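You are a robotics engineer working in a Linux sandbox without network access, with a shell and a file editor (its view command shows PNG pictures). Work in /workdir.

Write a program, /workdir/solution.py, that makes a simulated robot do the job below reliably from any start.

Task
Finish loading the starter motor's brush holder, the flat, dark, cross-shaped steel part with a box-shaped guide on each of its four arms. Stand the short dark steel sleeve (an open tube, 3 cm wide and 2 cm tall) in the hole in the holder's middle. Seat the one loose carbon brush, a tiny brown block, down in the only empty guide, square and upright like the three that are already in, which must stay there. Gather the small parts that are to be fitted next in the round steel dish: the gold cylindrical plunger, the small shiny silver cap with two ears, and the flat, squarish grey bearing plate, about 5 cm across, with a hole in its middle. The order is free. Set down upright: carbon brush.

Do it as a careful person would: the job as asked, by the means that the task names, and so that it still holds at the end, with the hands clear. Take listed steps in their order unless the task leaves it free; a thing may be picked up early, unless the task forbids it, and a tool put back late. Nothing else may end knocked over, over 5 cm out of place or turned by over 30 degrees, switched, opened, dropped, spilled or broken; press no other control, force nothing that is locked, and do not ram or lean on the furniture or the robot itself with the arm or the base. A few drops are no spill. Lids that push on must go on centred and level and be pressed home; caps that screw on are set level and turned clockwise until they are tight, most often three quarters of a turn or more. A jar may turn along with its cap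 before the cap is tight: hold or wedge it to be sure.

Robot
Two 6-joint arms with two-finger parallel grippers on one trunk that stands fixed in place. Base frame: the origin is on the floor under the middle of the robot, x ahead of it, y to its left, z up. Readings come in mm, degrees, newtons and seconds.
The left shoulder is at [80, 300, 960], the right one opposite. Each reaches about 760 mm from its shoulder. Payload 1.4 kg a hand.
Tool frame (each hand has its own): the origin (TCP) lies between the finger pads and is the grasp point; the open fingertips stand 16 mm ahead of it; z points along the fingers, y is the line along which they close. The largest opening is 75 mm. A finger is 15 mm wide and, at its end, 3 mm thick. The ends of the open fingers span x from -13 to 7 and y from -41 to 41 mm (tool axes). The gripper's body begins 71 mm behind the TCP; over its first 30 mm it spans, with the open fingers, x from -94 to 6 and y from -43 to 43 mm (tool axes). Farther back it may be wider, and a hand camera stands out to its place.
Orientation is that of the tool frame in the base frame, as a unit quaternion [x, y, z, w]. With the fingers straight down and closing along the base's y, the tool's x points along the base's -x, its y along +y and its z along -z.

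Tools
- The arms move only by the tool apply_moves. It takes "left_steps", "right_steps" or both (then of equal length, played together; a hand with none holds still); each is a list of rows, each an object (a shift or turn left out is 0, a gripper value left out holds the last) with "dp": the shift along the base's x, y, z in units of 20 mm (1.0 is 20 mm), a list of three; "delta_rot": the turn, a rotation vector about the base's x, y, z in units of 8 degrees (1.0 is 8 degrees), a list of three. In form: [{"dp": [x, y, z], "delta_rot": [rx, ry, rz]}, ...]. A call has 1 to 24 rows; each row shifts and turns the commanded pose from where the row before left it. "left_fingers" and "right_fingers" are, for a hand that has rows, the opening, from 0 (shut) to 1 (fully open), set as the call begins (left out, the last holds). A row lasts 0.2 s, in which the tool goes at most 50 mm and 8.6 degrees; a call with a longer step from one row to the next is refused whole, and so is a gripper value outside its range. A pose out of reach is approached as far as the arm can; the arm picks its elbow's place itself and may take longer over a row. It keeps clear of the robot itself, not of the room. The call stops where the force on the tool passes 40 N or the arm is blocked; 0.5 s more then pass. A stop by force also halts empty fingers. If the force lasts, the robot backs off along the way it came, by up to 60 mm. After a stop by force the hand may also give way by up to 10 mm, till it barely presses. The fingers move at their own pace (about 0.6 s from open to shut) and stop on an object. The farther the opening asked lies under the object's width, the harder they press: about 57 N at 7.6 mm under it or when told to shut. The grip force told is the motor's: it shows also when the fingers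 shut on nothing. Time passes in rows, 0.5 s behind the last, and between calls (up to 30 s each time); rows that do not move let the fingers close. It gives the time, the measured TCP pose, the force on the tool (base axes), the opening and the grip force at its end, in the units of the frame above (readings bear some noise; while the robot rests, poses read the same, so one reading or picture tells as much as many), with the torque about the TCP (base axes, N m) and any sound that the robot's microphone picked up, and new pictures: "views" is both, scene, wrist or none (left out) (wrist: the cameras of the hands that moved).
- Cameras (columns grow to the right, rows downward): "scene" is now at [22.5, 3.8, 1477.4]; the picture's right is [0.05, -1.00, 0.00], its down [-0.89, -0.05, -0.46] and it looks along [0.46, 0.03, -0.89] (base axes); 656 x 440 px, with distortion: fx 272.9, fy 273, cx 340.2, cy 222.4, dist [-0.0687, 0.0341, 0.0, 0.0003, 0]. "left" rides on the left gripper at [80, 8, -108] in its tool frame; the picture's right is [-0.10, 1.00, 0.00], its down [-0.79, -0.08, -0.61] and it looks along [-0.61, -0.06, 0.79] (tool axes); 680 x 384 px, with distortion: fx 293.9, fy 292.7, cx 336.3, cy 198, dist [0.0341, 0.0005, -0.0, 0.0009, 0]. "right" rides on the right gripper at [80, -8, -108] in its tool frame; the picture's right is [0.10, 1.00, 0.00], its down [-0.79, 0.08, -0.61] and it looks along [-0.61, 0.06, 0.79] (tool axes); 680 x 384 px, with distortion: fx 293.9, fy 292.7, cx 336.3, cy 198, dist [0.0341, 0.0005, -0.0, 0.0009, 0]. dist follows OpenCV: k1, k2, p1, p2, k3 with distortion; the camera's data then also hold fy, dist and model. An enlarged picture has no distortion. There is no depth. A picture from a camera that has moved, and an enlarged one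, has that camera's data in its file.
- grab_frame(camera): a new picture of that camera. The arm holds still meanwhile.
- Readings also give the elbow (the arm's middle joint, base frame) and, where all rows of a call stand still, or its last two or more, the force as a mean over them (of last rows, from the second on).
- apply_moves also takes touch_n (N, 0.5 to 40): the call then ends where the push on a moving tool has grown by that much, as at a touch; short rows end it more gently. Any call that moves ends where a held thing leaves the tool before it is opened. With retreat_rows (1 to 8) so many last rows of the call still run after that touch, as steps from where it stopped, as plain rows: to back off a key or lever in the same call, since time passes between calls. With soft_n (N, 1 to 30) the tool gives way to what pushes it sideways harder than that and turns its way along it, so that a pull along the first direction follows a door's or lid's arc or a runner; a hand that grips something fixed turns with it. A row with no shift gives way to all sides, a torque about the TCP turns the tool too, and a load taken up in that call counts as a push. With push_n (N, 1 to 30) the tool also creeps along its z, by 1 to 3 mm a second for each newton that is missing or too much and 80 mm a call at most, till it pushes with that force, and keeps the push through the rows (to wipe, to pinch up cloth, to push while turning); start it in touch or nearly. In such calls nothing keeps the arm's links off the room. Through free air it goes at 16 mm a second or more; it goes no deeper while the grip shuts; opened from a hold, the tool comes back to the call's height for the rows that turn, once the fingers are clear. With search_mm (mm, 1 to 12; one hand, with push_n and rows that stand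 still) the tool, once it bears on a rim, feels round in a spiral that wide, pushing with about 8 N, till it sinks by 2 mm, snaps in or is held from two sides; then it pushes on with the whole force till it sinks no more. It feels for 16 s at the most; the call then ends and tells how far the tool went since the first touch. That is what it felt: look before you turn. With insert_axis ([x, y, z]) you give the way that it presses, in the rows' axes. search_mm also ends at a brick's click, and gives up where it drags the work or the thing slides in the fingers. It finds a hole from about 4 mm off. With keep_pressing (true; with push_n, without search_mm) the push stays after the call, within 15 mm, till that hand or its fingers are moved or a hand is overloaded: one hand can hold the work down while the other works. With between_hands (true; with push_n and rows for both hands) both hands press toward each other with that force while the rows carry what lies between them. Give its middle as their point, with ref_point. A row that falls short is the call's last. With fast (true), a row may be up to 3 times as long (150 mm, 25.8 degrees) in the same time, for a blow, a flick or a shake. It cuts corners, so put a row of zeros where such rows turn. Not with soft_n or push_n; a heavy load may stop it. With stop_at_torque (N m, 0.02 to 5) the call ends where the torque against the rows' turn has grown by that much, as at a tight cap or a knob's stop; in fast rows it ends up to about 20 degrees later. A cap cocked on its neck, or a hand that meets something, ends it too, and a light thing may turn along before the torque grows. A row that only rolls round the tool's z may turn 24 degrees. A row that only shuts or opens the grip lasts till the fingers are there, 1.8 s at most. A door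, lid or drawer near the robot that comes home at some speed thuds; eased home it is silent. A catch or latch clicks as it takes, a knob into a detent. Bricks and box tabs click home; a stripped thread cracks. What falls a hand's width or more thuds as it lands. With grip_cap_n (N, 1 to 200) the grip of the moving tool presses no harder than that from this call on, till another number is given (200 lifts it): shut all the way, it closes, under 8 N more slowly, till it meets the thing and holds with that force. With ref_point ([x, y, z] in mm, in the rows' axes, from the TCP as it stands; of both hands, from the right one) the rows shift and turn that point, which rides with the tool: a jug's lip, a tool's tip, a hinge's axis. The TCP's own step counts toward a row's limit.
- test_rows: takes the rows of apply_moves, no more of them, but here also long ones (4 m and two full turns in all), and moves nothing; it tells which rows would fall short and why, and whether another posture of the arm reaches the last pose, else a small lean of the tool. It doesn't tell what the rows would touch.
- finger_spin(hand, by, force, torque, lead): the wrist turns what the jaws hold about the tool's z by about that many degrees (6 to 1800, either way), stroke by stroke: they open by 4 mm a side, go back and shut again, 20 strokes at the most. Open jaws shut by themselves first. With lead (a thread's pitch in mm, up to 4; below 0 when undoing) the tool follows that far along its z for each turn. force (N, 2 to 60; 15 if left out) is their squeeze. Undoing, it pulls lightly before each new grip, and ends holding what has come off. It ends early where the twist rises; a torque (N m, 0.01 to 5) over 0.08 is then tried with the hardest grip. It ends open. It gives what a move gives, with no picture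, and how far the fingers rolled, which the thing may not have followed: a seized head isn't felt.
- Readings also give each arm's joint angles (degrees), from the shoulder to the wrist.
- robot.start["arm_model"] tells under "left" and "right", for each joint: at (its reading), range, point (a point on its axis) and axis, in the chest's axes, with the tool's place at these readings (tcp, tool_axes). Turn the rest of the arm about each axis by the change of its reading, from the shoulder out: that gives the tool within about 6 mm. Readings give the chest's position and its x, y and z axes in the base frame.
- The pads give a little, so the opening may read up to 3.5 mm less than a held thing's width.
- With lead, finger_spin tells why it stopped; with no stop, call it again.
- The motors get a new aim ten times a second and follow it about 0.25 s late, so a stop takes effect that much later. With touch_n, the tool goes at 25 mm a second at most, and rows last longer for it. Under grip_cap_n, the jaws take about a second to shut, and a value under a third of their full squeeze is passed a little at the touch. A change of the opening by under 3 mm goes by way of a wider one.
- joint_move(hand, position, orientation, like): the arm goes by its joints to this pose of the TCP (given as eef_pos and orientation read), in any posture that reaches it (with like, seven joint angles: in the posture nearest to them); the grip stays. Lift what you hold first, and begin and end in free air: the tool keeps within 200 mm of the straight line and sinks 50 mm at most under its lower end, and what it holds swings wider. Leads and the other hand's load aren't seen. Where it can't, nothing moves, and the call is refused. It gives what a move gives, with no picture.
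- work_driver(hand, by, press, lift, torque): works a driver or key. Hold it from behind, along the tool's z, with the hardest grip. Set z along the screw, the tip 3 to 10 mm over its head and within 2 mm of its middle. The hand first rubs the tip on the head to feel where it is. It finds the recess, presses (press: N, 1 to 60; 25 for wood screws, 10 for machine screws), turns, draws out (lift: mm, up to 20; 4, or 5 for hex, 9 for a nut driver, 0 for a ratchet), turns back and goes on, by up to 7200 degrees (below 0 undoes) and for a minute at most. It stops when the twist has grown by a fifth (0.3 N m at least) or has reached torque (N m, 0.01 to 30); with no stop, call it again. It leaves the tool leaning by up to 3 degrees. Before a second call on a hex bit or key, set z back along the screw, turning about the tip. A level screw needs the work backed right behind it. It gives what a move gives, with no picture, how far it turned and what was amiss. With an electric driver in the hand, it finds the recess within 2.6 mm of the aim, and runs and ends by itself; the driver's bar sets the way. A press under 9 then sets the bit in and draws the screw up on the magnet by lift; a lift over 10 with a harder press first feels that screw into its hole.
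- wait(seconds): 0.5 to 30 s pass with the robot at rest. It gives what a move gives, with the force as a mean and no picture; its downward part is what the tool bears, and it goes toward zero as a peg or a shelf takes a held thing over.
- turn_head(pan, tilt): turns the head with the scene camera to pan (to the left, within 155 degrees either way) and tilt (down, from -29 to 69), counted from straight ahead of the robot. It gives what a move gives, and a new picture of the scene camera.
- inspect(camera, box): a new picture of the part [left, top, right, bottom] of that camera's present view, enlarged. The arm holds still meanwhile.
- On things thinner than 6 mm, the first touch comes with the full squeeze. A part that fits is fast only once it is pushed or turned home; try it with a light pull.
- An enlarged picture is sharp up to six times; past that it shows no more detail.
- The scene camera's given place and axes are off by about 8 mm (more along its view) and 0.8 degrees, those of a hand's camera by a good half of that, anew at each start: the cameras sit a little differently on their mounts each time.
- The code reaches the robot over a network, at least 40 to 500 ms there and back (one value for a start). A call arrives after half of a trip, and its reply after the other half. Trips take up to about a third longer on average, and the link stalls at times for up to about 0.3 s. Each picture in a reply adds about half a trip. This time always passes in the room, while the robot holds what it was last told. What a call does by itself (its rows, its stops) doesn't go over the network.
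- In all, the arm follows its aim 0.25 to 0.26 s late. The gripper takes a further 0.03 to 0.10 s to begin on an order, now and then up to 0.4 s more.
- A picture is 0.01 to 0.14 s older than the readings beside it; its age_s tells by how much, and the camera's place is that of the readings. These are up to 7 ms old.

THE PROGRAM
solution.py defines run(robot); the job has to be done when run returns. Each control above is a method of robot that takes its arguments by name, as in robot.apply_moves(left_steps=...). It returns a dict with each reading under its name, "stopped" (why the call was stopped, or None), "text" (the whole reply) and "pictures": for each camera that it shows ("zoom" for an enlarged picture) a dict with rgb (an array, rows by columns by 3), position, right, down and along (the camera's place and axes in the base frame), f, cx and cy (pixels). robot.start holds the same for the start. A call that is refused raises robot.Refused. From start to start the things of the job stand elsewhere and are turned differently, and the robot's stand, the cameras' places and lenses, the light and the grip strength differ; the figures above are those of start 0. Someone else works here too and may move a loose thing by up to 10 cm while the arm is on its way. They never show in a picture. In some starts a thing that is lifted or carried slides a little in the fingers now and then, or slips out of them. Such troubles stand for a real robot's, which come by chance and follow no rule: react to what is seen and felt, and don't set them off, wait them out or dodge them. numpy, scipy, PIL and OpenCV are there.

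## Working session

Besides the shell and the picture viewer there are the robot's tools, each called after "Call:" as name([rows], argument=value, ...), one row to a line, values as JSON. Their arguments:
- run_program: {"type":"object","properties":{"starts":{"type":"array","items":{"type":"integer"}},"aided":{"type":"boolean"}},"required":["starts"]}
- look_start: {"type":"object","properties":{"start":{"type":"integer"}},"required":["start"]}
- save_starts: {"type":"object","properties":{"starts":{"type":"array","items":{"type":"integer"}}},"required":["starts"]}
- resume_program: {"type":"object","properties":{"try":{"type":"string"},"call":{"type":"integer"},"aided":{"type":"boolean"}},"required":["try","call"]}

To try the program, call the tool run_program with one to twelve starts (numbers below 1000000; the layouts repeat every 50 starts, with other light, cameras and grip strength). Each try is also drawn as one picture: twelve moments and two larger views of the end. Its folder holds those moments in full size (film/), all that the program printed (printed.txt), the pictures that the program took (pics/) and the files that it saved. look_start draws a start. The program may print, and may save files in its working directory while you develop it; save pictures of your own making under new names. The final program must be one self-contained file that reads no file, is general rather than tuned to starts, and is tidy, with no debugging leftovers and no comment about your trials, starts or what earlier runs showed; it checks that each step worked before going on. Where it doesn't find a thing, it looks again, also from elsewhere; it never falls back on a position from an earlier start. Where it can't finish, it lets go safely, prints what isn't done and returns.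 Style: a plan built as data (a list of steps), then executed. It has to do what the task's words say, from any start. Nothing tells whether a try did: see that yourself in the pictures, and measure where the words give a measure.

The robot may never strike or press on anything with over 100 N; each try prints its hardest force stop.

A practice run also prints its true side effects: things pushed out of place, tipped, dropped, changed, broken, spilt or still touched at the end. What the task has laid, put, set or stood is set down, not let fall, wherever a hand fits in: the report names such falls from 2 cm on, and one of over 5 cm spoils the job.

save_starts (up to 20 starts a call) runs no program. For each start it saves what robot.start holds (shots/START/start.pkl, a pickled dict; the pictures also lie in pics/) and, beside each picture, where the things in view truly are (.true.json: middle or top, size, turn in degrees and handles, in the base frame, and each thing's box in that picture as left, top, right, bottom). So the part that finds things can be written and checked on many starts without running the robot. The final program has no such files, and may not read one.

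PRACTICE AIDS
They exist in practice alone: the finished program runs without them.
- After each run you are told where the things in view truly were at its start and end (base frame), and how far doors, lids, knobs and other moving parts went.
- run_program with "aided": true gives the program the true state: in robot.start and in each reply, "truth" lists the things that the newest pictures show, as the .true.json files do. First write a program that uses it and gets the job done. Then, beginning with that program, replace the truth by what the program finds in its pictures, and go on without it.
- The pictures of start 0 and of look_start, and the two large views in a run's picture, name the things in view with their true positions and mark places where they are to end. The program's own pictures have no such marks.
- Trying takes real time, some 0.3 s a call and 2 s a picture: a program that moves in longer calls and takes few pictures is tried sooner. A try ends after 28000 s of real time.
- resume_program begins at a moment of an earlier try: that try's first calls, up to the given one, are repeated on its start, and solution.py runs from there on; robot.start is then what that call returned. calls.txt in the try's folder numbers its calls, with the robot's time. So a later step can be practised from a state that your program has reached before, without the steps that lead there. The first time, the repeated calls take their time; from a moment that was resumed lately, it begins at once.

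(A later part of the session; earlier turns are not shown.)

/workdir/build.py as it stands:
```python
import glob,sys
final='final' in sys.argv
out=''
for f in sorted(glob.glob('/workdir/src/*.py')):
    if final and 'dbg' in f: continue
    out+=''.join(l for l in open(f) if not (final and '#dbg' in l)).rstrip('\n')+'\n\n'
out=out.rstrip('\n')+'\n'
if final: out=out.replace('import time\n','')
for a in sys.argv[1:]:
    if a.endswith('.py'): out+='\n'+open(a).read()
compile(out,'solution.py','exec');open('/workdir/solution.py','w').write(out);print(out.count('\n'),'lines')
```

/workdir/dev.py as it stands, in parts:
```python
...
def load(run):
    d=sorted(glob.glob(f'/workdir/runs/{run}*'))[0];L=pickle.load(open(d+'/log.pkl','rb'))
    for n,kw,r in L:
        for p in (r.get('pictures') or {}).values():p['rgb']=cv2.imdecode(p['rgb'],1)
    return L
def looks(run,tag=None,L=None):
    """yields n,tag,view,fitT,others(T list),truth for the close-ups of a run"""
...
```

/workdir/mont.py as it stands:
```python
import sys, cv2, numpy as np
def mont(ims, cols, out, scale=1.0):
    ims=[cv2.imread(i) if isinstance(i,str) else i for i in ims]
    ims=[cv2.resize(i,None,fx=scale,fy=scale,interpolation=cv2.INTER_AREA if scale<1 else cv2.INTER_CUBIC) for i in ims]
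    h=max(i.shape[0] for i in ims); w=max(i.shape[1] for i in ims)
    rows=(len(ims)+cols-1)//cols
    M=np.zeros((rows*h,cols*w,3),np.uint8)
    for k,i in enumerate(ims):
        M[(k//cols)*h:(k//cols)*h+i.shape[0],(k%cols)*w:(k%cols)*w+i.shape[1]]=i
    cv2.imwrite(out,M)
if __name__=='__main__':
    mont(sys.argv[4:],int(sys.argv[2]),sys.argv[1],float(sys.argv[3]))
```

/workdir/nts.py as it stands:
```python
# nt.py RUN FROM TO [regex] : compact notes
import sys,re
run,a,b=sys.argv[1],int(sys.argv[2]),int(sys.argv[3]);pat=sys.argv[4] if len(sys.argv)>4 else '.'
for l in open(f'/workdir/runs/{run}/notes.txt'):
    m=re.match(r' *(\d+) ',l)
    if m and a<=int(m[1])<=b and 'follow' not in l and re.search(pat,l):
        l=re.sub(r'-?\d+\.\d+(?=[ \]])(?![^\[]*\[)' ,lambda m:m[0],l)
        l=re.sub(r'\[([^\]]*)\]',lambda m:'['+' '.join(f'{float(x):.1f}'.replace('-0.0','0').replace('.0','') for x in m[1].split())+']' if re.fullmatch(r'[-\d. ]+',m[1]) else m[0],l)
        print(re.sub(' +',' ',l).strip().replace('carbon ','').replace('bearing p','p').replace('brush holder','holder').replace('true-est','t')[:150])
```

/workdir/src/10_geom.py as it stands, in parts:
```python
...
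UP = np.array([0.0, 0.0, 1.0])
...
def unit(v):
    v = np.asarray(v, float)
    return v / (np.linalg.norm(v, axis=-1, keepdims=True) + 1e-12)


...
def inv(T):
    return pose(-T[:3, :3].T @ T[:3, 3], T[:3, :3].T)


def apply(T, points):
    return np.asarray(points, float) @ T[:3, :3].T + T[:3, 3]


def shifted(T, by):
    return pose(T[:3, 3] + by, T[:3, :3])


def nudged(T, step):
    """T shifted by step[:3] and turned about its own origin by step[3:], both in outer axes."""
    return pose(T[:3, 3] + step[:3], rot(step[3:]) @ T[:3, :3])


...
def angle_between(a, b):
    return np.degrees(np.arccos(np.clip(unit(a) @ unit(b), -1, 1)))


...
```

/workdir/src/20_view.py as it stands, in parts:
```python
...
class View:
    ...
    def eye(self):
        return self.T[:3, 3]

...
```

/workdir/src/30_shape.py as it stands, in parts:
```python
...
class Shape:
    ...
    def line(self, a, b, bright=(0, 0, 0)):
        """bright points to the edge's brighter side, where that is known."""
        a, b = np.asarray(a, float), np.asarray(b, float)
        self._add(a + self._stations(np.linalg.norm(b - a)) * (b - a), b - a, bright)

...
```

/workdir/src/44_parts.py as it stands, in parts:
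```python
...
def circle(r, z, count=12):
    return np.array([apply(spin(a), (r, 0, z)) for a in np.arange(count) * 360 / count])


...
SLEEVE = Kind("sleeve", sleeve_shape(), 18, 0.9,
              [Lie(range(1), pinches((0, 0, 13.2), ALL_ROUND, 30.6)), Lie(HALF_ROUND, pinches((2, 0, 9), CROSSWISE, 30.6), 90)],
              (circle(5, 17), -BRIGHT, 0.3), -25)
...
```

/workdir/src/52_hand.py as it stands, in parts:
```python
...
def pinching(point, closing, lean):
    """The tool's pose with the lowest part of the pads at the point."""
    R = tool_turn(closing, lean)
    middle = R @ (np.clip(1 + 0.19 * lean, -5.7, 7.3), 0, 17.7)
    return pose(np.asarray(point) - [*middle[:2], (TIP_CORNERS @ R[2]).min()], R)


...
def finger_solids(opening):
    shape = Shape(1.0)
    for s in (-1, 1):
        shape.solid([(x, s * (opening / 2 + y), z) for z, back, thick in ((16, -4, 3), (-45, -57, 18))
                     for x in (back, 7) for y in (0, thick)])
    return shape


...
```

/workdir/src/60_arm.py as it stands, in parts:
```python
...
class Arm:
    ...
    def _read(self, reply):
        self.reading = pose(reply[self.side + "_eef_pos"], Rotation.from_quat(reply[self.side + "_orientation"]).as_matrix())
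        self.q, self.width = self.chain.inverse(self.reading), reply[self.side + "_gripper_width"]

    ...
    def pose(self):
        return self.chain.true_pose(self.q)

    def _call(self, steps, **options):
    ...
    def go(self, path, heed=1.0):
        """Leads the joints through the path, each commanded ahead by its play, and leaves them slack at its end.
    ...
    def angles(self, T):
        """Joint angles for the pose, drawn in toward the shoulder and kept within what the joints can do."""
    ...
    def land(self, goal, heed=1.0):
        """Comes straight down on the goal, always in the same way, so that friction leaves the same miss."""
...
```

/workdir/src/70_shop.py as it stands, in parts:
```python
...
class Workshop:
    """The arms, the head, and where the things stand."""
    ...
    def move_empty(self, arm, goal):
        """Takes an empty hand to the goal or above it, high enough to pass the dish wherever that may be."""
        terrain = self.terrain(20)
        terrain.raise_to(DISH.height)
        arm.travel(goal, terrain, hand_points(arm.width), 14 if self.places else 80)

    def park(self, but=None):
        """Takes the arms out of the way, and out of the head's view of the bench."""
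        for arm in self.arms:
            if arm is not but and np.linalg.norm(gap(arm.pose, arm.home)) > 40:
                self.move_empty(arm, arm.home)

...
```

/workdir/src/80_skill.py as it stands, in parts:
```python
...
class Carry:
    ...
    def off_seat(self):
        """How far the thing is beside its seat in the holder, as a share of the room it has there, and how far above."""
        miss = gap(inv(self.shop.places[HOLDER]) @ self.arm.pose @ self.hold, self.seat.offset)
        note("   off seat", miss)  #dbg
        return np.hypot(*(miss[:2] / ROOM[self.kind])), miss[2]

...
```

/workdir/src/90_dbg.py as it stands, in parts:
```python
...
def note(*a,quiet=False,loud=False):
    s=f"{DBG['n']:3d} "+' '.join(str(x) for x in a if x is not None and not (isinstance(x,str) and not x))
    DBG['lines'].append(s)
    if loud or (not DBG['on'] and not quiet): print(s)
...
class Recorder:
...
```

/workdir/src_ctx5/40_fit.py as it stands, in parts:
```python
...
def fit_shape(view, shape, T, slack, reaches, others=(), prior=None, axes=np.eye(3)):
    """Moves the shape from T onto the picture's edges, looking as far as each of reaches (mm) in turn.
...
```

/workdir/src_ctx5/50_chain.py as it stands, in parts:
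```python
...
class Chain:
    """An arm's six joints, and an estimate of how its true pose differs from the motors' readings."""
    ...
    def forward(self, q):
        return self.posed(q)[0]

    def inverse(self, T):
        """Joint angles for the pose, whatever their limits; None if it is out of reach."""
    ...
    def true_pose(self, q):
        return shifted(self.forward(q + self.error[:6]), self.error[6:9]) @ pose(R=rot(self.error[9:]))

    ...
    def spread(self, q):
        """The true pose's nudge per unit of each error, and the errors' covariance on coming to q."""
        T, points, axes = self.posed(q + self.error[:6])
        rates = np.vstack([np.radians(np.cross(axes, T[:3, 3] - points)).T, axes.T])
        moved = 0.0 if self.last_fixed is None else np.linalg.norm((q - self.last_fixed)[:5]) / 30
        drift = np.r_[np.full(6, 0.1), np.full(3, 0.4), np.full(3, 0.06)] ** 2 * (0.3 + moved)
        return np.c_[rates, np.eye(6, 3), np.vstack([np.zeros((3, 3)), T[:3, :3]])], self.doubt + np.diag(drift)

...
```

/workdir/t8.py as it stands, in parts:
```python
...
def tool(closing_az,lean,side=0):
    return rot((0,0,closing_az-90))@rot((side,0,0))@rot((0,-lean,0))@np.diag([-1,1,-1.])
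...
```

View /workdir/v/a.jpg

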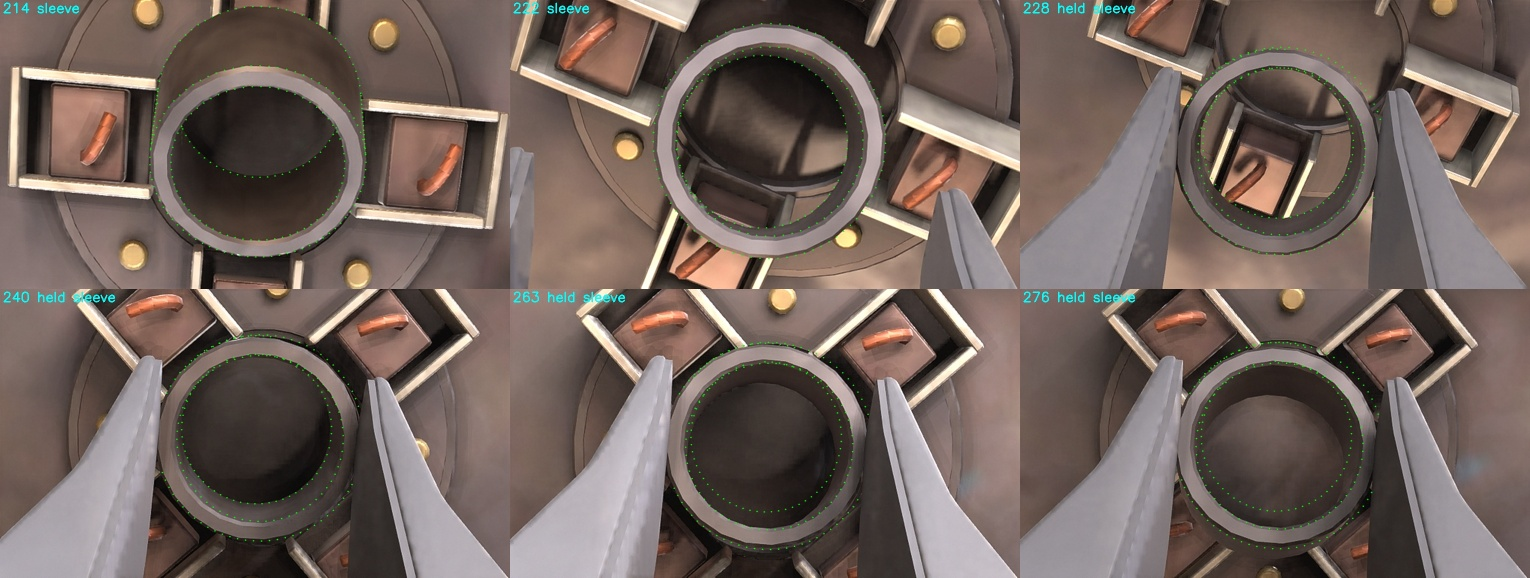

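```bash
cd /workdir
cat > t39.py <<'E'
exec(open('dev.py').read())
import sys
for d in sys.argv[1:]:
  G=None;last=-99;out=[]
  for n,tg,v,T,oth,tr in looks(d,'held sleeve'):
    t=tr['keeper sleeve'];tool=oth[0];others=[(finger_solids(v.width),tool)]
    if n-last>14: G=inv(tool)@T;G=inv(tool)@pose(apply(T,15*UP)-15*UP);G[1,3]=0
    last=n;T=tool@G
    closing,along=tool[:3,1],unit(np.cross(tool[:3,1],UP));axes=np.array([along,np.cross(UP,along),UP]).T
    pivot=apply(T,15*UP);t0=time.time();F=[]
    for sh,sw in product((0,-1.5,1.5,-3,3),(0,-7,7,-15,15,-24,24)):
        S=nudged(pose(pivot),np.r_[sh*along,sw*closing])@pose(-pivot)@T
        F.append((sw,fit_shape(v,SLEEVE.shape,S,(3,.5,1,.3,3,.3),.9*np.array([2,1.4,1,.7,.5]),others,S,axes)))
    b=max(F,key=lambda f:f[1].score)[1];u=max([f for f in F if f[0]==0],key=lambda f:f[1].score)[1]
    out.append(f"{n}:t{t['tilt']:.0f} u{u.score*100:.0f}/{angle_between(u.T[:3,2],UP):.0f} b{b.score*100:.0f}/{angle_between(b.T[:3,2],UP):.0f}")
  print(d,' | '.join(out),round(time.time()-t0,1))
E
python t39.py 020_start61 020_start66 020_start50
```

```text
020_start61 144:t0 u63/0 b63/0 | 146:t1 u55/1 b55/1 | 151:t1 u64/1 b64/1 | 155:t1 u63/1 b63/1 | 159:t1 u65/1 b65/1 | 164:t1 u64/1 b64/1 | 168:t1 u62/1 b62/1 | 173:t9 u51/2 b69/9 | 177:t10 u51/1 b68/10 | 182:t22 u49/1 b66/22 | 186:t22 u49/1 b63/23 | 228:t30 u23/1 b37/22 | 230:t1 u26/29 b33/9 | 235:t1 u31/29 b37/10 | 240:t2 u29/29 b41/10 | 244:t1 u28/30 b35/9 | 249:t1 u29/29 b35/15 | 254:t1 u30/30 b37/9 | 258:t1 u27/29 b35/10 | 263:t10 u31/30 b36/10 | 267:t12 u29/31 b34/15 | 272:t18 u28/30 b34/10 | 276:t18 u30/29 b36/15 | 280:t18 u29/29 b33/10 | 284:t18 u30/30 b35/10 | 289:t18 u29/30 b34/10 | 294:t17 u29/30 b42/16 | 298:t18 u26/29 b32/10 | 302:t14 u28/29 b33/9 | 307:t23 u32/29 b38/15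 | 311:t22 u36/29 b43/16 | 315:t23 u31/29 b40/16 | 319:t22 u32/29 b33/16 | 323:t22 u29/29 b29/44 | 327:t22 u34/29 b35/10 | 331:t22 u31/30 b31/15 | 336:t26 u27/31 b27/31 | 374:t0 u66/0 b66/0 | 376:t1 u55/1 b55/1 | 381:t1 u56/0 b56/0 | 385:t1 u56/0 b56/0 | 390:t1 u57/1 b57/1 | 395:t1 u73/1 b73/1 0.8
020_start66 148:t0 u68/0 b68/0 | 150:t1 u40/2 b40/2 | 155:t1 u51/1 b51/1 | 159:t2 u49/1 b49/1 | 164:t0 u67/0 b67/0 | 169:t0 u45/1 b45/1 | 173:t1 u49/1 b49/1 | 177:t1 u46/1 b46/1 | 182:t1 u46/0 b46/0 | 186:t1 u41/2 b41/2 | 190:t1 u46/1 b46/1 | 194:t1 u66/1 b66/1 | 198:t1 u58/1 b58/1 | 202:t1 u69/1 b69/1 | 206:t1 u60/1 b60/1 | 211:t1 u43/1 b43/1 | 215:t1 u46/3 b46/3 | 219:t1 u49/1 b49/1 | 223:t1 u68/1 b68/1 | 228:t0 u54/1 b54/1 | 248:t0 u50/1 b50/1 | 250:t1 u48/2 b48/2 | 255:t1 u52/2 b52/2 | 259:t1 u56/2 b56/2 | 264:t7 u55/2 b62/8 | 268:t6 u46/1 b46/1 | 272:t6 u39/1 b44/8 | 277:t6 u52/3 b54/7 | 281:t7 u47/2 b50/8 | 285:t7 u47/2 b51/6 | 290:t7 u36/2 b37/6 | 295:t8 u43/1 b48/8 | 299:t8 u46/3 b47/8 | 303:t10 u48/1 b69/10 | 308:t14 u49/1 b49/1 | 312:t13 u50/1 b53/15 | 317:t16 u51/1 b51/1 | 321:t15 u48/2 b56/16 | 326:t11 u59/3 b79/11 | 359:t0 u72/0 b72/0 | 362:t1 u57/2 b57/2 | 367:t0 u57/2 b57/2 | 372:t0 u58/2 b58/2 | 377:t0 u82/0 b82/0 | 381:t0 u67/0 b67/0 | 386:t0 u82/0 b82/0 | 390:t1 u62/2 b62/2 | 394:t1 u50/2 b50/2 | 399:t1 u46/2 b46/2 | 403:t1 u64/0 b64/0 | 407:t1 u68/1 b68/1 | 412:t1 u66/2 b66/2 | 416:t1 u62/2 b62/2 | 420:t0 u62/2 b62/2 | 425:t4 u71/2 b77/4 1.1
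020_start50 221:t0 u68/1 b68/1 | 223:t0 u51/1 b51/1 | 228:t1 u52/1 b52/1 | 232:t1 u54/1 b54/1 | 236:t0 u53/0 b53/0 | 241:t0 u56/1 b56/1 | 245:t0 u56/1 b56/1 | 250:t0 u63/0 b63/0 0.8
```

```bash
cd /workdir && for r in 66 50 63 64; do echo "== $r"; python nts.py 020_start$r 0 999 'off seat|route (sl|ca.*br|br)' | sed 's/off seat//' | awk '{if($2=="route")print "\n"$0; else {gsub(/[\[\]]/,"");printf "%s(%s %s %s) ",$1,$2,$3,$4}}'; echo; done
```

```text
== 66

102 route brush 1.56 right lean 20 closing 151 holder [26 0 3] 0
126(0.4 -1.2 16.7) 127(0.8 -0.4 4.8) 130(0.4 -0.6 5.1) 
135 route sleeve 0.41 right lean -30 closing -120 holder [0 0 0] 75
157(-1.4 -1.7 19.3) 161(0 -1.5 18.7) 162(-1.9 1.1 6.1) 166(1 0.9 20) 167(0.4 0.4 7) 171(-1.5 2.9 3.7) 175(-1.9 -1 17.5) 179(0 -0.1 17.9) 180(-0.6 -0.4 8.9) 184(-1.5 1.5 1.2) 188(-1 -1.9 20) 192(0.8 -1.8 18.8) 196(2.3 -2.4 18.8) 200(-1.5 -1 18.7) 204(1.5 -0.8 18.9) 208(-0.7 -0.8 17.3) 209(-1.1 0.5 10.7) 213(-1.2 2 1) 217(-0.1 -2.6 19) 221(-0.5 -1.5 20.8) 225(-0.2 -0.1 20) 226(-0.7 -0.1 7) 230(-0.1 0.8 0.7) 
235 route sleeve 0.24 right lean -30 closing -135 holder [0 0 0] 75
257(-2.2 0.2 18.1) 261(-0.5 -0.4 18.2) 262(-0.3 0.2 4.3) 266(0.5 1.5 3.7) 270(-0.5 -2.3 15.9) 274(0.1 -1.2 19) 275(-0.8 0.6 9.4) 279(-0.3 2.2 3.5) 283(0.6 -2.8 17.8) 287(-0.8 0.2 19.7) 288(-0.4 1.3 13.2) 292(-0.1 -0.5 19.8) 293(-0.3 2.1 12.7) 297(0.8 -1.7 19.1) 301(-0.8 -2.2 19.4) 305(0.1 -1.4 18.7) 306(-1.5 2.5 11.2) 310(-1.1 -1.8 17.4) 314(0.8 0.4 19) 315(-0.5 0.2 11.2) 319(-1.3 -1.2 20.6) 323(-0.1 -0.7 18.8) 324(0.6 1 7.3) 
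343 route sleeve 0.82 right lean -35 closing -15 holder [0 0 0] -60
369(0.7 -1 19.7) 370(-0.1 1.9 7.8) 374(-1 0.6 17.8) 375(0 -0.6 7.8) 379(0.3 1.7 1.5) 383(0.9 -0.8 19.9) 384(0.2 -0.7 6.8) 388(0.2 1.4 2.4) 392(1.3 -2.2 19.1) 396(-1 -0.2 18.4) 397(0.5 1.7 13.9) 401(2 -2.3 19.6) 405(4.2 -0.8 18.3) 409(0.9 -0.8 17.4) 410(1.6 1.4 13.9) 414(0.5 -1.5 17.9) 418(2.6 -0.6 20) 422(0.5 0 18.4) 423(0.6 -1 7.6) 427(0 0.5 3.7) 
== 50

106 route brush 0.57 right lean -20 closing 59 holder [26 0 3] 0
130(-0.6 -1 18) 131(-0.9 0.1 10.1) 135(0.7 -0.1 13.8) 136(-0.7 0.3 8.9) 140(-0.5 -0.5 17.4) 141(-1.1 0.5 8.6) 145(0.7 -1.5 17.4) 149(-0.4 -0.7 14.9) 150(-1.2 1.6 5.9) 154(-0.3 -0.2 17) 155(-1 0.2 6.5) 159(-0.6 1.8 6.2) 163(-0.5 -3.4 16.8) 167(-1.1 -0.7 16.1) 168(-1.3 1.8 10.4) 172(0.2 0.7 14.5) 173(-1.5 -0.2 9.4) 177(0.7 -2.9 15.4) 181(-0.3 1.5 15.9) 185(0.1 -1.6 15.2) 189(-0.9 0.2 16.8) 190(-3.1 1.9 11.2) 194(0.3 -2.9 15.1) 198(0.4 0.1 15.8) 199(-1 -0.1 6.2) 202(-1.4 -0.5 6) 
207 route sleeve 0.39 right lean -30 closing -120 holder [0 0 0] 75
230(2 -1.1 18.2) 234(-1.4 1 21.6) 238(0.3 -1.1 19.1) 239(2.4 2.4 15.5) 243(2.2 -0.2 18.7) 247(1.4 -0.5 18.8) 248(1.5 0.4 6.5) 252(-0.1 0.6 2.9) 
== 63

90 route brush 1.16 right lean -35 closing -14 holder [26 0 3] 180
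121(-0.1 -2.2 16.4) 125(-0.1 -0.8 15.9) 126(-0.2 0.5 5.6) 130(-0.3 1.6 4.5) 
135 route sleeve 1.43 right lean -35 closing -105 holder [0 0 0] 60
167(0 0.5 18.9) 168(0 -0.2 9.3) 172(-0.7 1.9 4.2) 176(0.2 -2 19.5) 180(-1.1 -0.4 20.4) 181(-0.1 1.1 9.5) 185(0.2 0.8 1.9) 
== 64

129 route brush 0.92 right lean 0 closing 140 holder [26 0 3] 180
154(-1.3 0.3 15.6) 155(-2.2 0.5 8.3) 
174 route brush 0.55 right lean -10 closing 30 holder [26 0 3] 180
201(-2.8 1.5 16.5) 205(-1 0.5 15.6) 206(-1.2 -0.3 5.8) 209(-0.6 -0.7 5.8) 
214 route sleeve 0.5 right lean -35 closing -120 holder [0 0 0] 75

245 route sleeve 0.64 right lean -20 closing -135 holder [0 0 0] 90

277 route sleeve 0.64 right lean -30 closing -150 holder [0 0 0] 105
300(-0.8 2 19.8) 304(-0.5 4.8 18.9) 308(-0.4 2.3 19.3) 312(-0.4 0.3 20.9) 313(0.3 3.2 13.3) 
332 route sleeve 0.64 right lean -20 closing -165 holder [0 0 0] 120

364 route sleeve 0.71 right lean 10 closing 90 holder [0 0 0] 45
386(-0.6 -1.8 16.3) 390(0.7 -2.2 17.6) 394(-2.5 -1.5 18) 398(1.7 -0.2 18.7) 402(0.4 -0.6 19.3) 403(2 -0.7 13) 407(0.7 -1.9 20.3) 411(-0.7 1.2 17.3) 412(0 1.7 12.7) 416(-1.1 0.1 18.5) 417(2.3 -2.4 12.9) 421(-0.1 -1.5 18.2) 422(-0.6 -1.5 7.6) 426(-1.7 0 3.4) 430(-1 -1.6 19.5) 434(-1.1 0.3 19.4) 435(0.3 -1.2 7.1) 439(0 -0.3 1.2) 
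```

```bash
cd /workdir && cat > t40.py <<'E'
exec(open('dev.py').read())
import sys,re
for d,a,b in (('020_start66',152,226),('020_start66',252,324),('020_start66',364,427),('020_start50',124,200),('020_start64',381,436),('020_start61',147,170)):
    N=open(f'runs/{d}/notes.txt').read().split('\n');M=[];W=[];P=[]
    for i,l in enumerate(N):
        if 'follow' in l and a<=int(l.split()[0])<=b and int(l.split()[3])>16:
            v=[np.array([float(x) for x in g.split()]) for g in re.findall(r'\[([^\]]*)\]',l)]
            if 'off seat' in N[i+1] or abs(v[2][2])>6: continue
            M.append(v[0]);W.append(v[1]);P.append(v[2])
    L=pickle.load(open(f'runs/{d}/log.pkl','rb'));C=Chain(L[0][2],'right');q=[np.array(r['right_joint angles'])[C.JOINTS] for n,k,r in L[a:b] if 'right_joint angles' in r][3]
    J=C.spread(q)[0][:3,:6]
    M=np.array(M);print(d,len(M),'q',q.round(),'way',np.mean(W,0).round(1),'\n   sd',np.nanstd(M,0),'mm/deg xy',np.linalg.norm(J[:2],axis=0),'=>',np.nanstd(M,0)*np.linalg.norm(J[:2],axis=0),'tcp',np.std(P,0))
E
python t40.py
```

```text
020_start66 15 q [  35.00   39.00   96.00   41.00  117.00 -102.00] way [ 1.00  1.00  1.00 -1.00  1.00  1.00] 
   sd [ 0.12  0.22  0.29  0.22  0.09  0.16] mm/deg xy [ 7.63  2.23  5.81  3.51  2.23  0.77] => [ 0.88  0.49  1.68  0.77  0.21  0.13] tcp [ 0.98  0.76  0.84]
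020_start66 15 q [  35.00   39.00   96.00   43.00  117.00 -101.00] way [ 1.00  1.00  1.00 -1.00  1.00  1.00] 
   sd [ 0.06  0.21  0.29  0.43  0.13  0.20] mm/deg xy [ 7.60  2.24  5.80  3.52  2.24  0.77] => [ 0.44  0.47  1.66  1.50  0.29  0.15] tcp [ 0.86  0.53  1.01]
020_start66 12 q [  37.00   39.00   96.00   42.00  122.00 -100.00] way [ 1.00  1.00  1.00 -1.00  1.00  1.00] 
   sd [ 0.09  0.30  0.42  0.32  0.10  0.20] mm/deg xy [ 7.63  2.03  5.61  3.33  2.06  0.77] => [ 0.70  0.60  2.38  1.06  0.22  0.15] tcp [ 0.97  0.88  0.77]
020_start50 16 q [  11.00   41.00   87.00   51.00   72.00  100.00] way [ 1.00  1.00  1.00 -1.00  1.00  1.00] 
   sd [ 0.06  0.21  0.23  0.25  0.12  0.14] mm/deg xy [ 7.75  2.21  5.67  3.83  2.54  0.77] => [ 0.48  0.45  1.30  0.97  0.31  0.10] tcp [ 1.27  0.39  1.21]
020_start64 12 q [ 18.00  42.00  77.00  58.00  96.00  60.00] way [ 1.00  1.00  1.00 -1.00  1.00  1.00] 
   sd [ 0.11  0.27  0.35  0.20  0.10  0.18] mm/deg xy [ 7.59  1.96  5.39  4.27  2.96  0.77] => [ 0.85  0.53  1.90  0.86  0.29  0.14] tcp [ 1.05  0.75  1.15]
020_start61 6 q [ 37.00  36.00  98.00  41.00 120.00 -99.00] way [ 1.00  1.00  1.00 -1.00  1.00  1.00] 
   sd [ 0.08  0.19  0.42  0.10  0.08  0.14] mm/deg xy [ 7.61  1.86  5.60  3.41  2.16  0.77] => [ 0.63  0.35  2.36  0.33  0.18  0.11] tcp [ 1.23  1.43  0.83]
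```

```bash
cd /workdir
cat > e12.py <<'E'
def _run(robot):
    robot=Recorder(robot);shop=Workshop(robot);arm=shop.arms[1];shop.park(but=arm)
    goal=pinching((470,-150,880),-120,-30);shop.move_empty(arm,goal);arm.land(goal)
    def raw(aims):
        poses=[arm.chain.forward(q) for q in [arm.aim]+aims];arm._call(list(map(gap,poses[1:],poses)));arm.aim=aims[-1];return arm.q
    base=arm.aim.copy();R={}
    for j in range(5):
        for s in (.1,.2,.4,.8,1.4):
            if j==0 and s>1: continue
            e=np.eye(6)[j]*(1,1,1,-1,1)[j];P=arm.PLAY[j];Q=[]
            for k in range(9):
                back=s*6+P+(k%3)*.15
                aims=[base-e*back*x for x in (.33,.67,1,1)]+[base+e*(P-s*i) for i in range(6,-1,-1)]+[base+e*P]*2+[base]*2
                Q.append(raw(aims))
            Q=np.array(Q);R[j,s]=Q-base
            note(j,s,'lag',round(((Q-base)@e).mean(),2),'sd',np.diff(Q,axis=0).std(0)/1.414,loud=True)
    pickle.dump(R,open('R.pkl','wb'))
E
python build.py e12.py
```

```text
1914 lines
```

Call:
run_program(starts=[64], aided=true)

```text
start 64: the program ran to its end; ended at 795 s after 220 calls; force stops 0; side effects: none; picture: runs/021_start64/film.png
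truly, at the start (base frame, mm): keeper sleeve middle [380.0, -38.0, 809.0], turned 7.0 degrees; bore of the brush holder top [470.0, -150.0, 800.0], turned -90.0 degrees; right brush guide top [470.0, -176.0, 803.0], turned -90.0 degrees; solenoid plunger middle [391.0, 44.0, 809.0], turned 51.0 degrees; dish top [520.0, 50.0, 814.0], turned -90.0 degrees; shaft cap middle [553.0, -239.0, 807.0], turned -128.0 degrees; bearing plate middle [434.0, 275.0, 804.0], turned -88.0 degrees; steel parts dish middle [520.0, 50.0, 821.0], turned -90.0 degrees; carbon brush middle [445.0, -150.0, 810.0], turned -90.0 degrees; carbon brush middle [470.0, -124.0, 810.0], turned -90.0 degrees; brush holder middle [470.0, -150.0, 806.0], turned -90.0 degrees; carbon brush middle [496.0, -150.0, 810.0], turned -90.0 degrees
truly, at the end (base frame, mm): keeper sleeve middle [380.0, -38.0, 809.0], turned 7.0 degrees; bore of the brush holder top [470.0, -150.0, 800.0], turned -90.0 degrees; worn carbon brush middle [492.0, -278.0, 807.0], turned 51.0 degrees; right brush guide top [470.0, -176.0, 803.0], turned -90.0 degrees; solenoid plunger middle [391.0, 44.0, 809.0], turned 51.0 degrees; dish top [520.0, 50.0, 814.0], turned -90.0 degrees; shaft cap middle [553.0, -239.0, 807.0], turned -128.0 degrees; bearing plate middle [434.0, 275.0, 804.0], turned -88.0 degrees; steel parts dish middle [520.0, 50.0, 821.0], turned -90.0 degrees; carbon brush middle [445.0, -150.0, 810.0], turned -90.0 degrees; carbon brush middle [470.0, -124.0, 810.0], turned -90.0 degrees; brush holder middle [470.0, -150.0, 806.0], turned -90.0 degrees; carbon brush middle [496.0, -150.0, 810.0], turned -90.0 degrees; scrap of emery cloth middle [662.0, -215.0, 806.0], its own corners [[646.0, -172.0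, 805.0], [642.0, -257.0, 807.0], [679.0, -258.0, 806.0], [682.0, -174.0, 807.0]], 94% lying open; starter armature middle [741.0, -110.0, 834.0], turned -131.0 degrees; taped carton middle [705.0, 13.0, 818.0], turned -89.0 degrees
truly, parts that move: centre plate turns from 0 (shut) to 360 (open) degrees: 0 at the start, 0 to 0 on the way, 0 at the end
 13 0 0.1 lag 0.07 sd [ 0.07  0.06  0.10  0.16  0.07  0.08]
 22 0 0.2 lag -0.09 sd [ 0.07  0.04  0.17  0.25  0.04  0.18]
 31 0 0.4 lag -0.24 sd [ 0.14  0.04  0.20  0.12  0.08  0.09]
 40 0 0.8 lag -0.4 sd [ 0.08  0.05  0.23  0.15  0.07  0.07]
 49 1 0.1 lag -0.58 sd [ 0.04  0.15  0.14  0.23  0.06  0.06]
 58 1 0.2 lag -0.6 sd [ 0.03  0.14  0.11  0.12  0.03  0.06]
 67 1 0.4 lag -0.42 sd [ 0.07  0.08  0.16  0.24  0.05  0.12]
 76 1 0.8 lag -0.2 sd [ 0.12  0.26  0.16  0.20  0.10  0.11]
 85 1 1.4 lag -0.32 sd [ 0.05  0.23  0.28  0.24  0.05  0.09]
 94 2 0.1 lag 1.98 sd [ 0.07  0.04  0.15  0.27  0.04  0.08]
103 2 0.2 lag 1.87 sd [ 0.05  0.04  0.19  0.15  0.08  0.07]
112 2 0.4 lag 2.01 sd [ 0.06  0.05  0.18  0.16  0.08  0.09]
121 2 0.8 lag 2.0 sd [ 0.07  0.03  0.27  0.22  0.05  0.13]
130 2 1.4 lag 2.04 sd [ 0.04  0.04  0.28  0.19  0.05  0.08]
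139 3 0.1 lag 2.34 sd [ 0.05  0.06  0.08  0.15  0.03  0.04]
148 3 0.2 lag 2.5 sd [ 0.06  0.04  0.10  0.11  0.08  0.05]
157 3 0.4 lag 2.62 sd [ 0.06  0.04  0.07  0.16  0.02  0.07]
166 3 0.8 lag 2.27 sd [ 0.05  0.04  0.13  0.19  0.04  0.11]
175 3 1.4 lag 1.9 sd [ 0.06  0.05  0.16  0.24  0.05  0.10]
184 4 0.1 lag 0.1 sd [ 0.08  0.03  0.05  0.10  0.13  0.09]
193 4 0.2 lag 0.14 sd [ 0.06  0.04  0.06  0.20  0.09  0.17]
202 4 0.4 lag 0.06 sd [ 0.03  0.05  0.12  0.25  0.19  0.08]
211 4 0.8 lag 0.01 sd [ 0.07  0.06  0.16  0.28  0.12  0.13]
220 4 1.4 lag 0.08 sd [ 0.02  0.05  0.12  0.22  0.16  0.14]
220 calls 220 pics 1 wall 238 cpu 2
```

```bash
cd /workdir && cat > t41.py <<'E'
exec(open('dev.py').read())
L=pickle.load(open('runs/021_start64/log.pkl','rb'));C=Chain(L[0][2],'right');h='right'
Q=[];P=[]
for i,(n,kw,r) in enumerate(L):
    if i>4:
        T=pose(r[h+'_eef_pos'],Rotation.from_quat(r[h+'_orientation']).as_matrix());Q.append(np.r_[np.array(r['right_joint angles'])[C.JOINTS],C.inverse(T)]);P.append(T[:3,3])
Q=np.array(Q);P=np.array(P);m=np.median(Q[:,:6],0);print((Q[:,:6]-Q[:,6:]).std(0))
import matplotlib;matplotlib.use('Agg');import matplotlib.pyplot as plt
f,a=plt.subplots(8,1,figsize=(16,13))
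for j in range(5):a[j].plot(Q[:,j]-m[j],'.-');a[j].set_ylabel(f'j{j+1}')
for j in range(3):a[5+j].plot(P[:,j]-np.median(P[:,j]),'.-');a[5+j].set_ylabel('xyz'[j])
for x in a:
    for k in range(0,217,9):x.axvline(k-.5,color='k' if k in(36,81,126,171) else '.8',lw=.8)
plt.tight_layout();plt.savefig('v/a.png',dpi=85)
E
python t41.py
```

```text
[ 0.04  0.05  0.08  0.09  0.06  0.06]Traceback (most recent call last):
  File "/workdir/t41.py", line 8, in <module>
    import matplotlib;matplotlib.use('Agg');import matplotlib.pyplot as plt
    ^^^^^^^^^^^^^^^^^
ModuleNotFoundError: No module named 'matplotlib'
```

View /workdir/v/a.png

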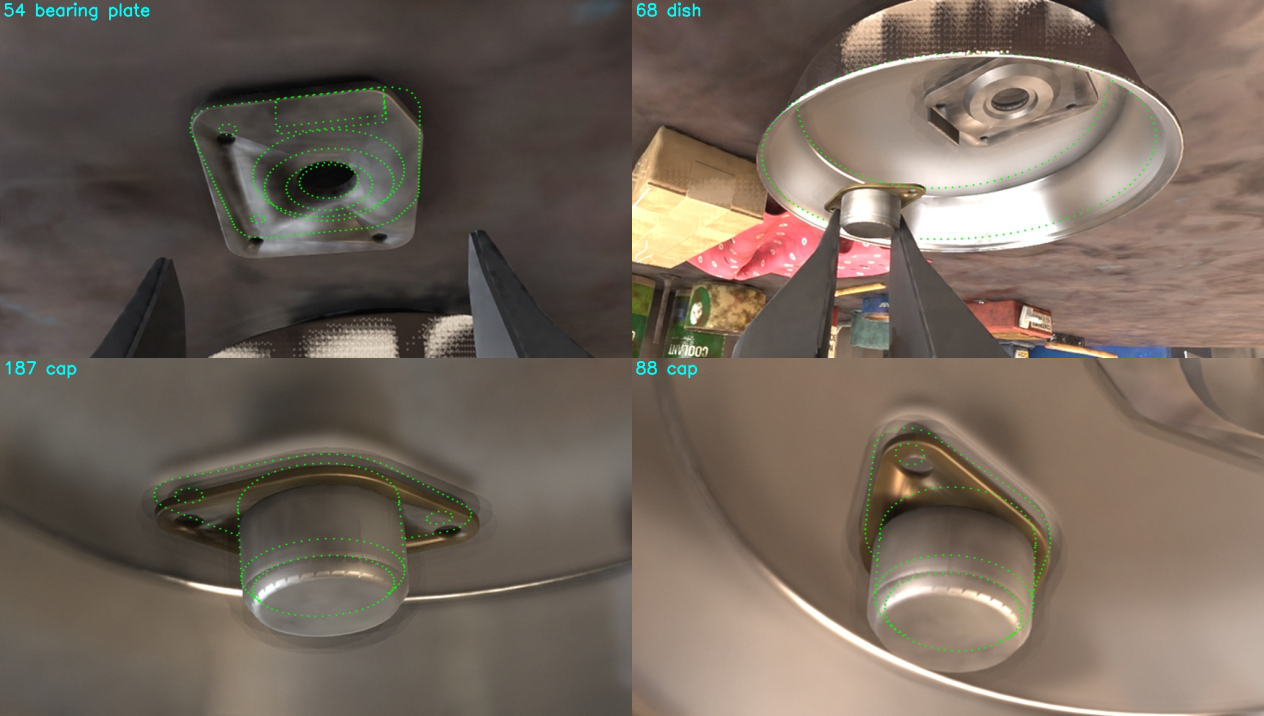

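```bash
cd /workdir && cat > plot.py <<'E'
import cv2,numpy as np
def plot(rows,out='v/a.png',marks=(),W=1500,H=130):
    ims=[]
    for name,*ys in rows:
        im=np.full((H,W,3),255,np.uint8);al=np.concatenate([np.asarray(y,float) for y in ys]);lo,hi=np.nanmin(al),np.nanmax(al);n=len(ys[0])
        X=lambda i:int(60+(W-70)*i/n)
        for k in marks:cv2.line(im,(X(k-.5),0),(X(k-.5),H),(200,200,200))
        for y,col in zip(ys,[(200,0,0),(0,0,220),(0,150,0)]):
            p=np.array([(X(i),int(H-8-(H-16)*(v-lo)/(hi-lo+1e-9))) for i,v in enumerate(y)])
            cv2.polylines(im,[p],False,col,1,cv2.LINE_AA)
            for q in p:cv2.circle(im,tuple(map(int,q)),2,col,-1)
        for t,y in((f'{hi:.2f}',14),(name,H//2),(f'{lo:.2f}',H-5)):cv2.putText(im,t,(2,y),0,.45,(0,0,0))
        im[-1]=0;ims.append(im)
    cv2.imwrite(out,np.vstack(ims))
E
sed -i '/^import matplotlib/,$d' t41.py && cat >> t41.py <<'E'
from plot import plot
plot([(f'j{j+1}',Q[:,j]-m[j]) for j in range(5)]+[('xyz'[j],P[:,j]-np.median(P[:,j])) for j in range(3)],marks=range(0,217,9))
E
python t41.py
```

```text
[ 0.04  0.05  0.08  0.09  0.06  0.06]
```

View /workdir/v/a.png

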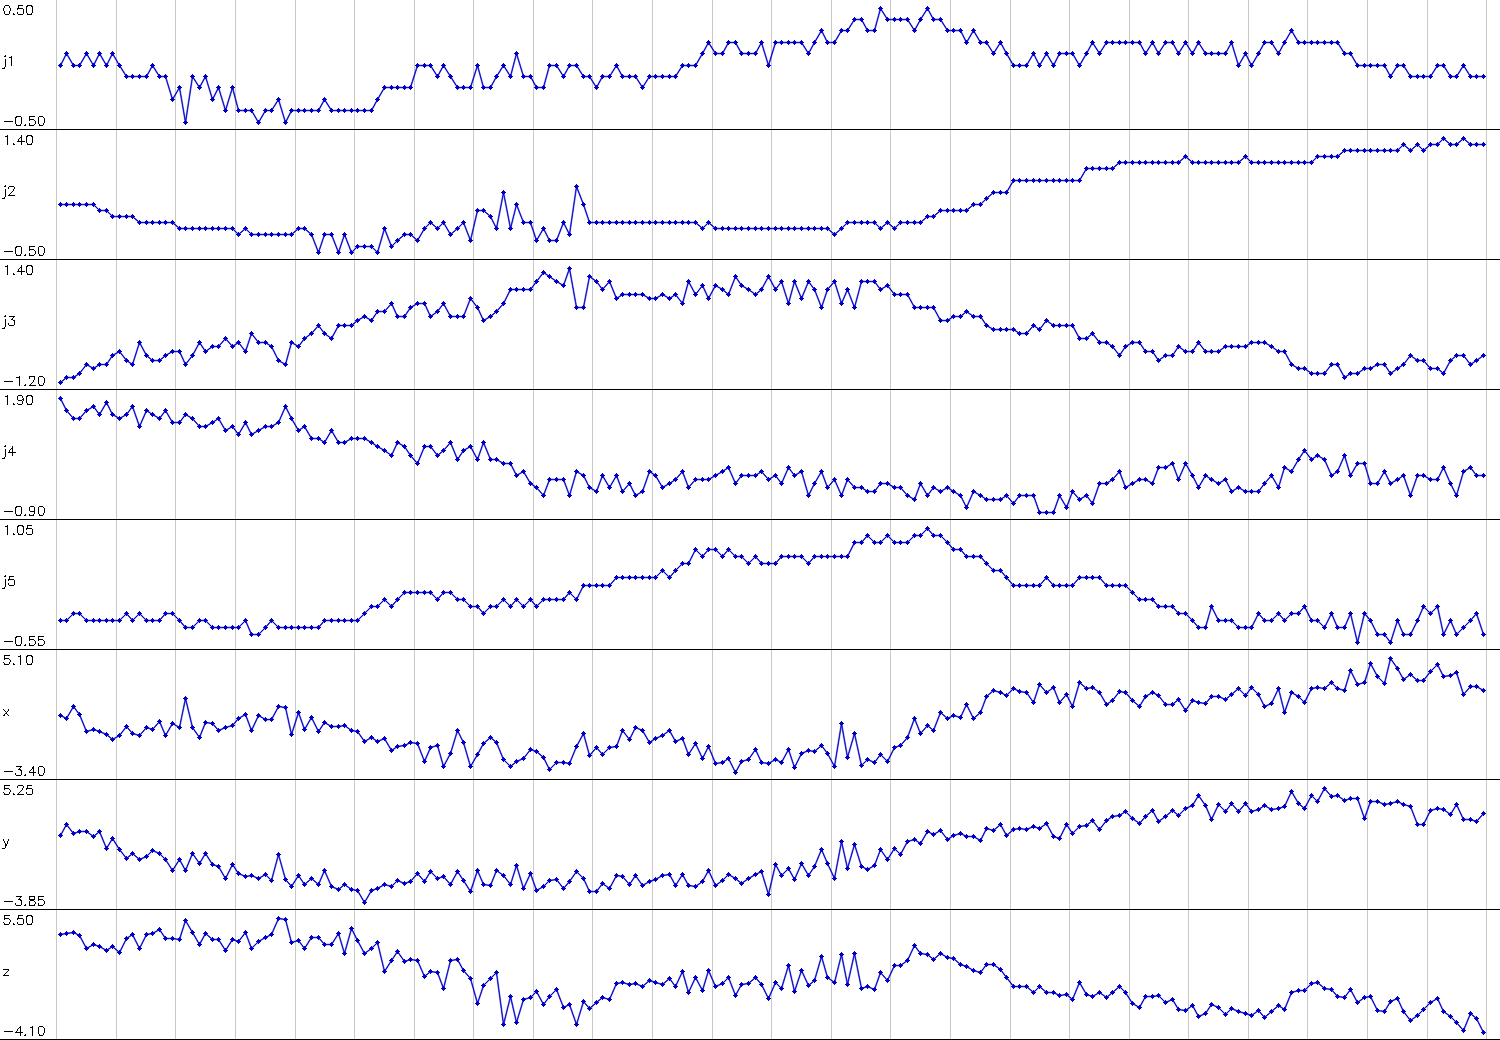

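```bash
cd /workdir
cat > e13.py <<'E'
def _run(robot):
    robot=Recorder(robot);shop=Workshop(robot);arm=shop.arms[1];shop.park(but=arm);R={}
    def path(goal,zs,freeze):
        D=np.array([arm.angles(shifted(goal,z*UP)) for z in zs])
        if 2 in freeze:
            for i,z in enumerate(zs):
                q=D[-1].copy()
                for _ in range(3):
                    J=arm.chain.spread(q)[0][:3,[1,3]];q[[1,3]]+=np.linalg.lstsq(J,goal[:3,3]+z*UP-arm.chain.true_pose(q)[:3,3],rcond=None)[0]
                D[i]=q
        for j in (0,4,5):
            if j in freeze: D[:,j]=D[-1,j]
        return list(D)
    def land(goal,zs,freeze=(),heed=0):
        D=path(goal,zs,freeze);up=D[::-1][1::max(len(D)//4,1)]
        if arm.pose[2,3]<goal[2,3]-4: up=D[-1:]+up
        arm.go([q for q in up]+[D[0]]+D+[D[-1]]*2,heed)
    fast,slow,dec=np.arange(24,-1,-4.),np.arange(20,-1,-2.),np.array([22,18,14,10.5,7.5,5,3,1.7,.7,0])
    for p,(xy,c,l) in enumerate((((470,-150),-120,-30),((520,-50),-14,-35),((570,-100),0,-30))):
        goal=pinching((*xy,872),c,l);shop.move_empty(arm,goal);arm.land(goal);arm.land(goal);o=[]
        styles={'now':lambda:arm.land(goal,0),'fast':lambda:land(goal,fast,(0,4,5)),'slow':lambda:land(goal,slow,(0,4,5)),'dec':lambda:land(goal,dec,(0,4,5)),
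                'slowF':lambda:land(goal,slow,(0,2,4,5)),'decF':lambda:land(goal,dec,(0,2,4,5))}
        for k,f in styles.items():
            arm.land(goal,1);P=[];f()
            for _ in range(11): f();P.append(arm.pose[:3,3]-goal[:3,3])
            R[p,k]=P;o.append(f"{k} {np.diff(P,axis=0).std(0)/1.414}")
        note(p,*o,loud=True);o=[]
        for k,fr in (('short',(0,4,5)),('shortF',(0,2,4,5))):
            P=[]
            for _ in range(10):
                land(goal,dec,(0,4,5),.5);a=arm.pose;arm.go((lambda D:D[1:]+D[-1:]*2)(path(shifted(a,-10*UP),np.arange(10,-1,-2.),fr)),0);P.append(arm.pose[:3,3]-a[:3,3])
            R[p,k]=P;o.append(f"{k} {np.mean(P,0)} {np.std(P,0)}")
        note(p,*o,loud=True)
    pickle.dump(R,open('R.pkl','wb'))
E
python build.py e13.py
```

```text
1931 lines
```

Call:
run_program(starts=[66], aided=true)

```text
start 66: the program ran to its end; ended at 1373 s after 315 calls; force stops 0; side effects: none; picture: runs/022_start66/film.png
truly, at the start (base frame, mm): keeper sleeve middle [411.0, 5.0, 809.0], turned -106.0 degrees; bore of the brush holder top [470.0, -150.0, 800.0], turned -90.0 degrees; worn carbon brush middle [542.0, -195.0, 807.0], turned -121.0 degrees; right brush guide top [470.0, -176.0, 803.0], turned -90.0 degrees; solenoid plunger middle [342.0, 217.0, 809.0], turned 141.0 degrees; dish top [520.0, 50.0, 814.0], turned -90.0 degrees; shaft cap middle [590.0, -94.0, 807.0], turned 75.0 degrees; bearing plate middle [439.0, 192.0, 804.0], turned -79.0 degrees; steel parts dish middle [520.0, 50.0, 821.0], turned -90.0 degrees; carbon brush middle [445.0, -150.0, 810.0], turned -90.0 degrees; carbon brush middle [470.0, -124.0, 810.0], turned -90.0 degrees; brush holder middle [470.0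, -150.0, 806.0], turned -90.0 degrees; carbon brush middle [496.0, -150.0, 810.0], turned -90.0 degrees; tester switch middle [668.0, 482.0, 824.0], turned to -17.9 degrees (shut -18.0, open 18.0)
truly, at the end (base frame, mm): keeper sleeve middle [411.0, 5.0, 809.0], turned -106.0 degrees; bore of the brush holder top [470.0, -150.0, 800.0], turned -90.0 degrees; worn carbon brush middle [542.0, -195.0, 807.0], turned -121.0 degrees; right brush guide top [470.0, -176.0, 803.0], turned -90.0 degrees; solenoid plunger middle [342.0, 217.0, 809.0], turned 141.0 degrees; dish top [520.0, 50.0, 814.0], turned -90.0 degrees; shaft cap middle [590.0, -94.0, 807.0], turned 75.0 degrees; bearing plate middle [439.0, 192.0, 804.0], turned -79.0 degrees; steel parts dish middle [520.0, 50.0, 821.0], turned -90.0 degrees; carbon brush middle [496.0, -150.0, 810.0], turned -90.0 degrees; carbon brush middle [470.0, -124.0, 810.0], turned -90.0 degrees; brush holder middle [470.0, -150.0, 806.0], turned -90.0 degrees; starter armature middle [741.0, -110.0, 834.0], turned -131.0 degrees; carbon brush middle [445.0, -150.0, 810.0], turned -90.0 degrees; scrap of emery cloth middle [662.0, -215.0, 806.0], its own corners [[646.0, -172.0, 805.0], [642.0, -257.0, 807.0], [679.0, -258.0, 806.0], [682.0, -174.0, 807.0]], 94% lying open; centre plate middle [757.0, -91.0, 839.0], turned to 0.0 degrees (shut 0.0, open 360.0)
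truly, parts that move: tester switch turns from -18 (shut) to 18 (open) degrees: -17.9 at the start, -17.9 to -17.9 on the way, -17.9 at the end; shift fork turns from 0 (shut) to 22 (open) degrees: -0 at the start, -0 to -0 on the way, -0 at the end; centre plate turns from 0 (shut) to 360 (open) degrees: 0 at the start, 0 to 0 on the way, 0 at the end
 83 0 now [ 0.55  0.68  0.66] fast [ 0.39  0.74  0.62] slow [ 0.72  0.81  0.93] dec [ 0.57  0.67  0.60] slowF [ 0.81  0.99  1.46] decF [ 1.33  0.33  1.73]
123 0 short [  0.51   0.68 -10.07] [ 0.98  0.47  1.05] shortF [ -0.41  -0.44 -11.43] [ 1.05  0.73  1.00]
206 1 now [ 0.96  0.32  0.98] fast [ 1.13  0.33  1.00] slow [ 0.74  0.65  0.59] dec [ 1.06  0.24  1.42] slowF [ 1.08  0.31  1.77] decF [ 0.98  0.44  1.65]
246 1 short [  0.26   0.26 -10.20] [ 1.19  0.62  1.09] shortF [ -0.71   0.17 -11.26] [ 0.95  0.69  1.54]
315 CRASH Traceback (most recent call last):
  File "solution.py", line 1878, in run
    try: _run(robot)
         ~~~~^^^^^^^
  File "solution.py", line 1921, in _run
    arm.land(goal,1);P=[];f()
    ~~~~~~~~^^^^^^^^
  File "solution.py", line 1078, in land
    self.go(path + [descent[0] - 0.35 * idle, *descent, descent[-1], descent[-1]], heed)
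    ~~~~~~~^^^^^^^^^^^^^^^^^^^^^^^^^^^^^^^^^^^^^^^^^^^^^^^^^^^^^^^^^^^^^^^^^^^^^^^^^^^^^
  File "solution.py", line 1017, in go
    note("  follow", self.side[0], len(steps), "miss", (self.q - path[-1]) * np.where(way, 1, np.nan), way.astype(int), gap(self.chain.forward(self.q), self.chain.forward(path[-1]))[:3], quiet=True)  #dbg
                                                        ~~~~~~~^~~~~~~~~~
TypeError: unsupported operand type(s) for -: 'NoneType' and 'float'

315 calls 315 pics 1 wall 382 cpu 5
```

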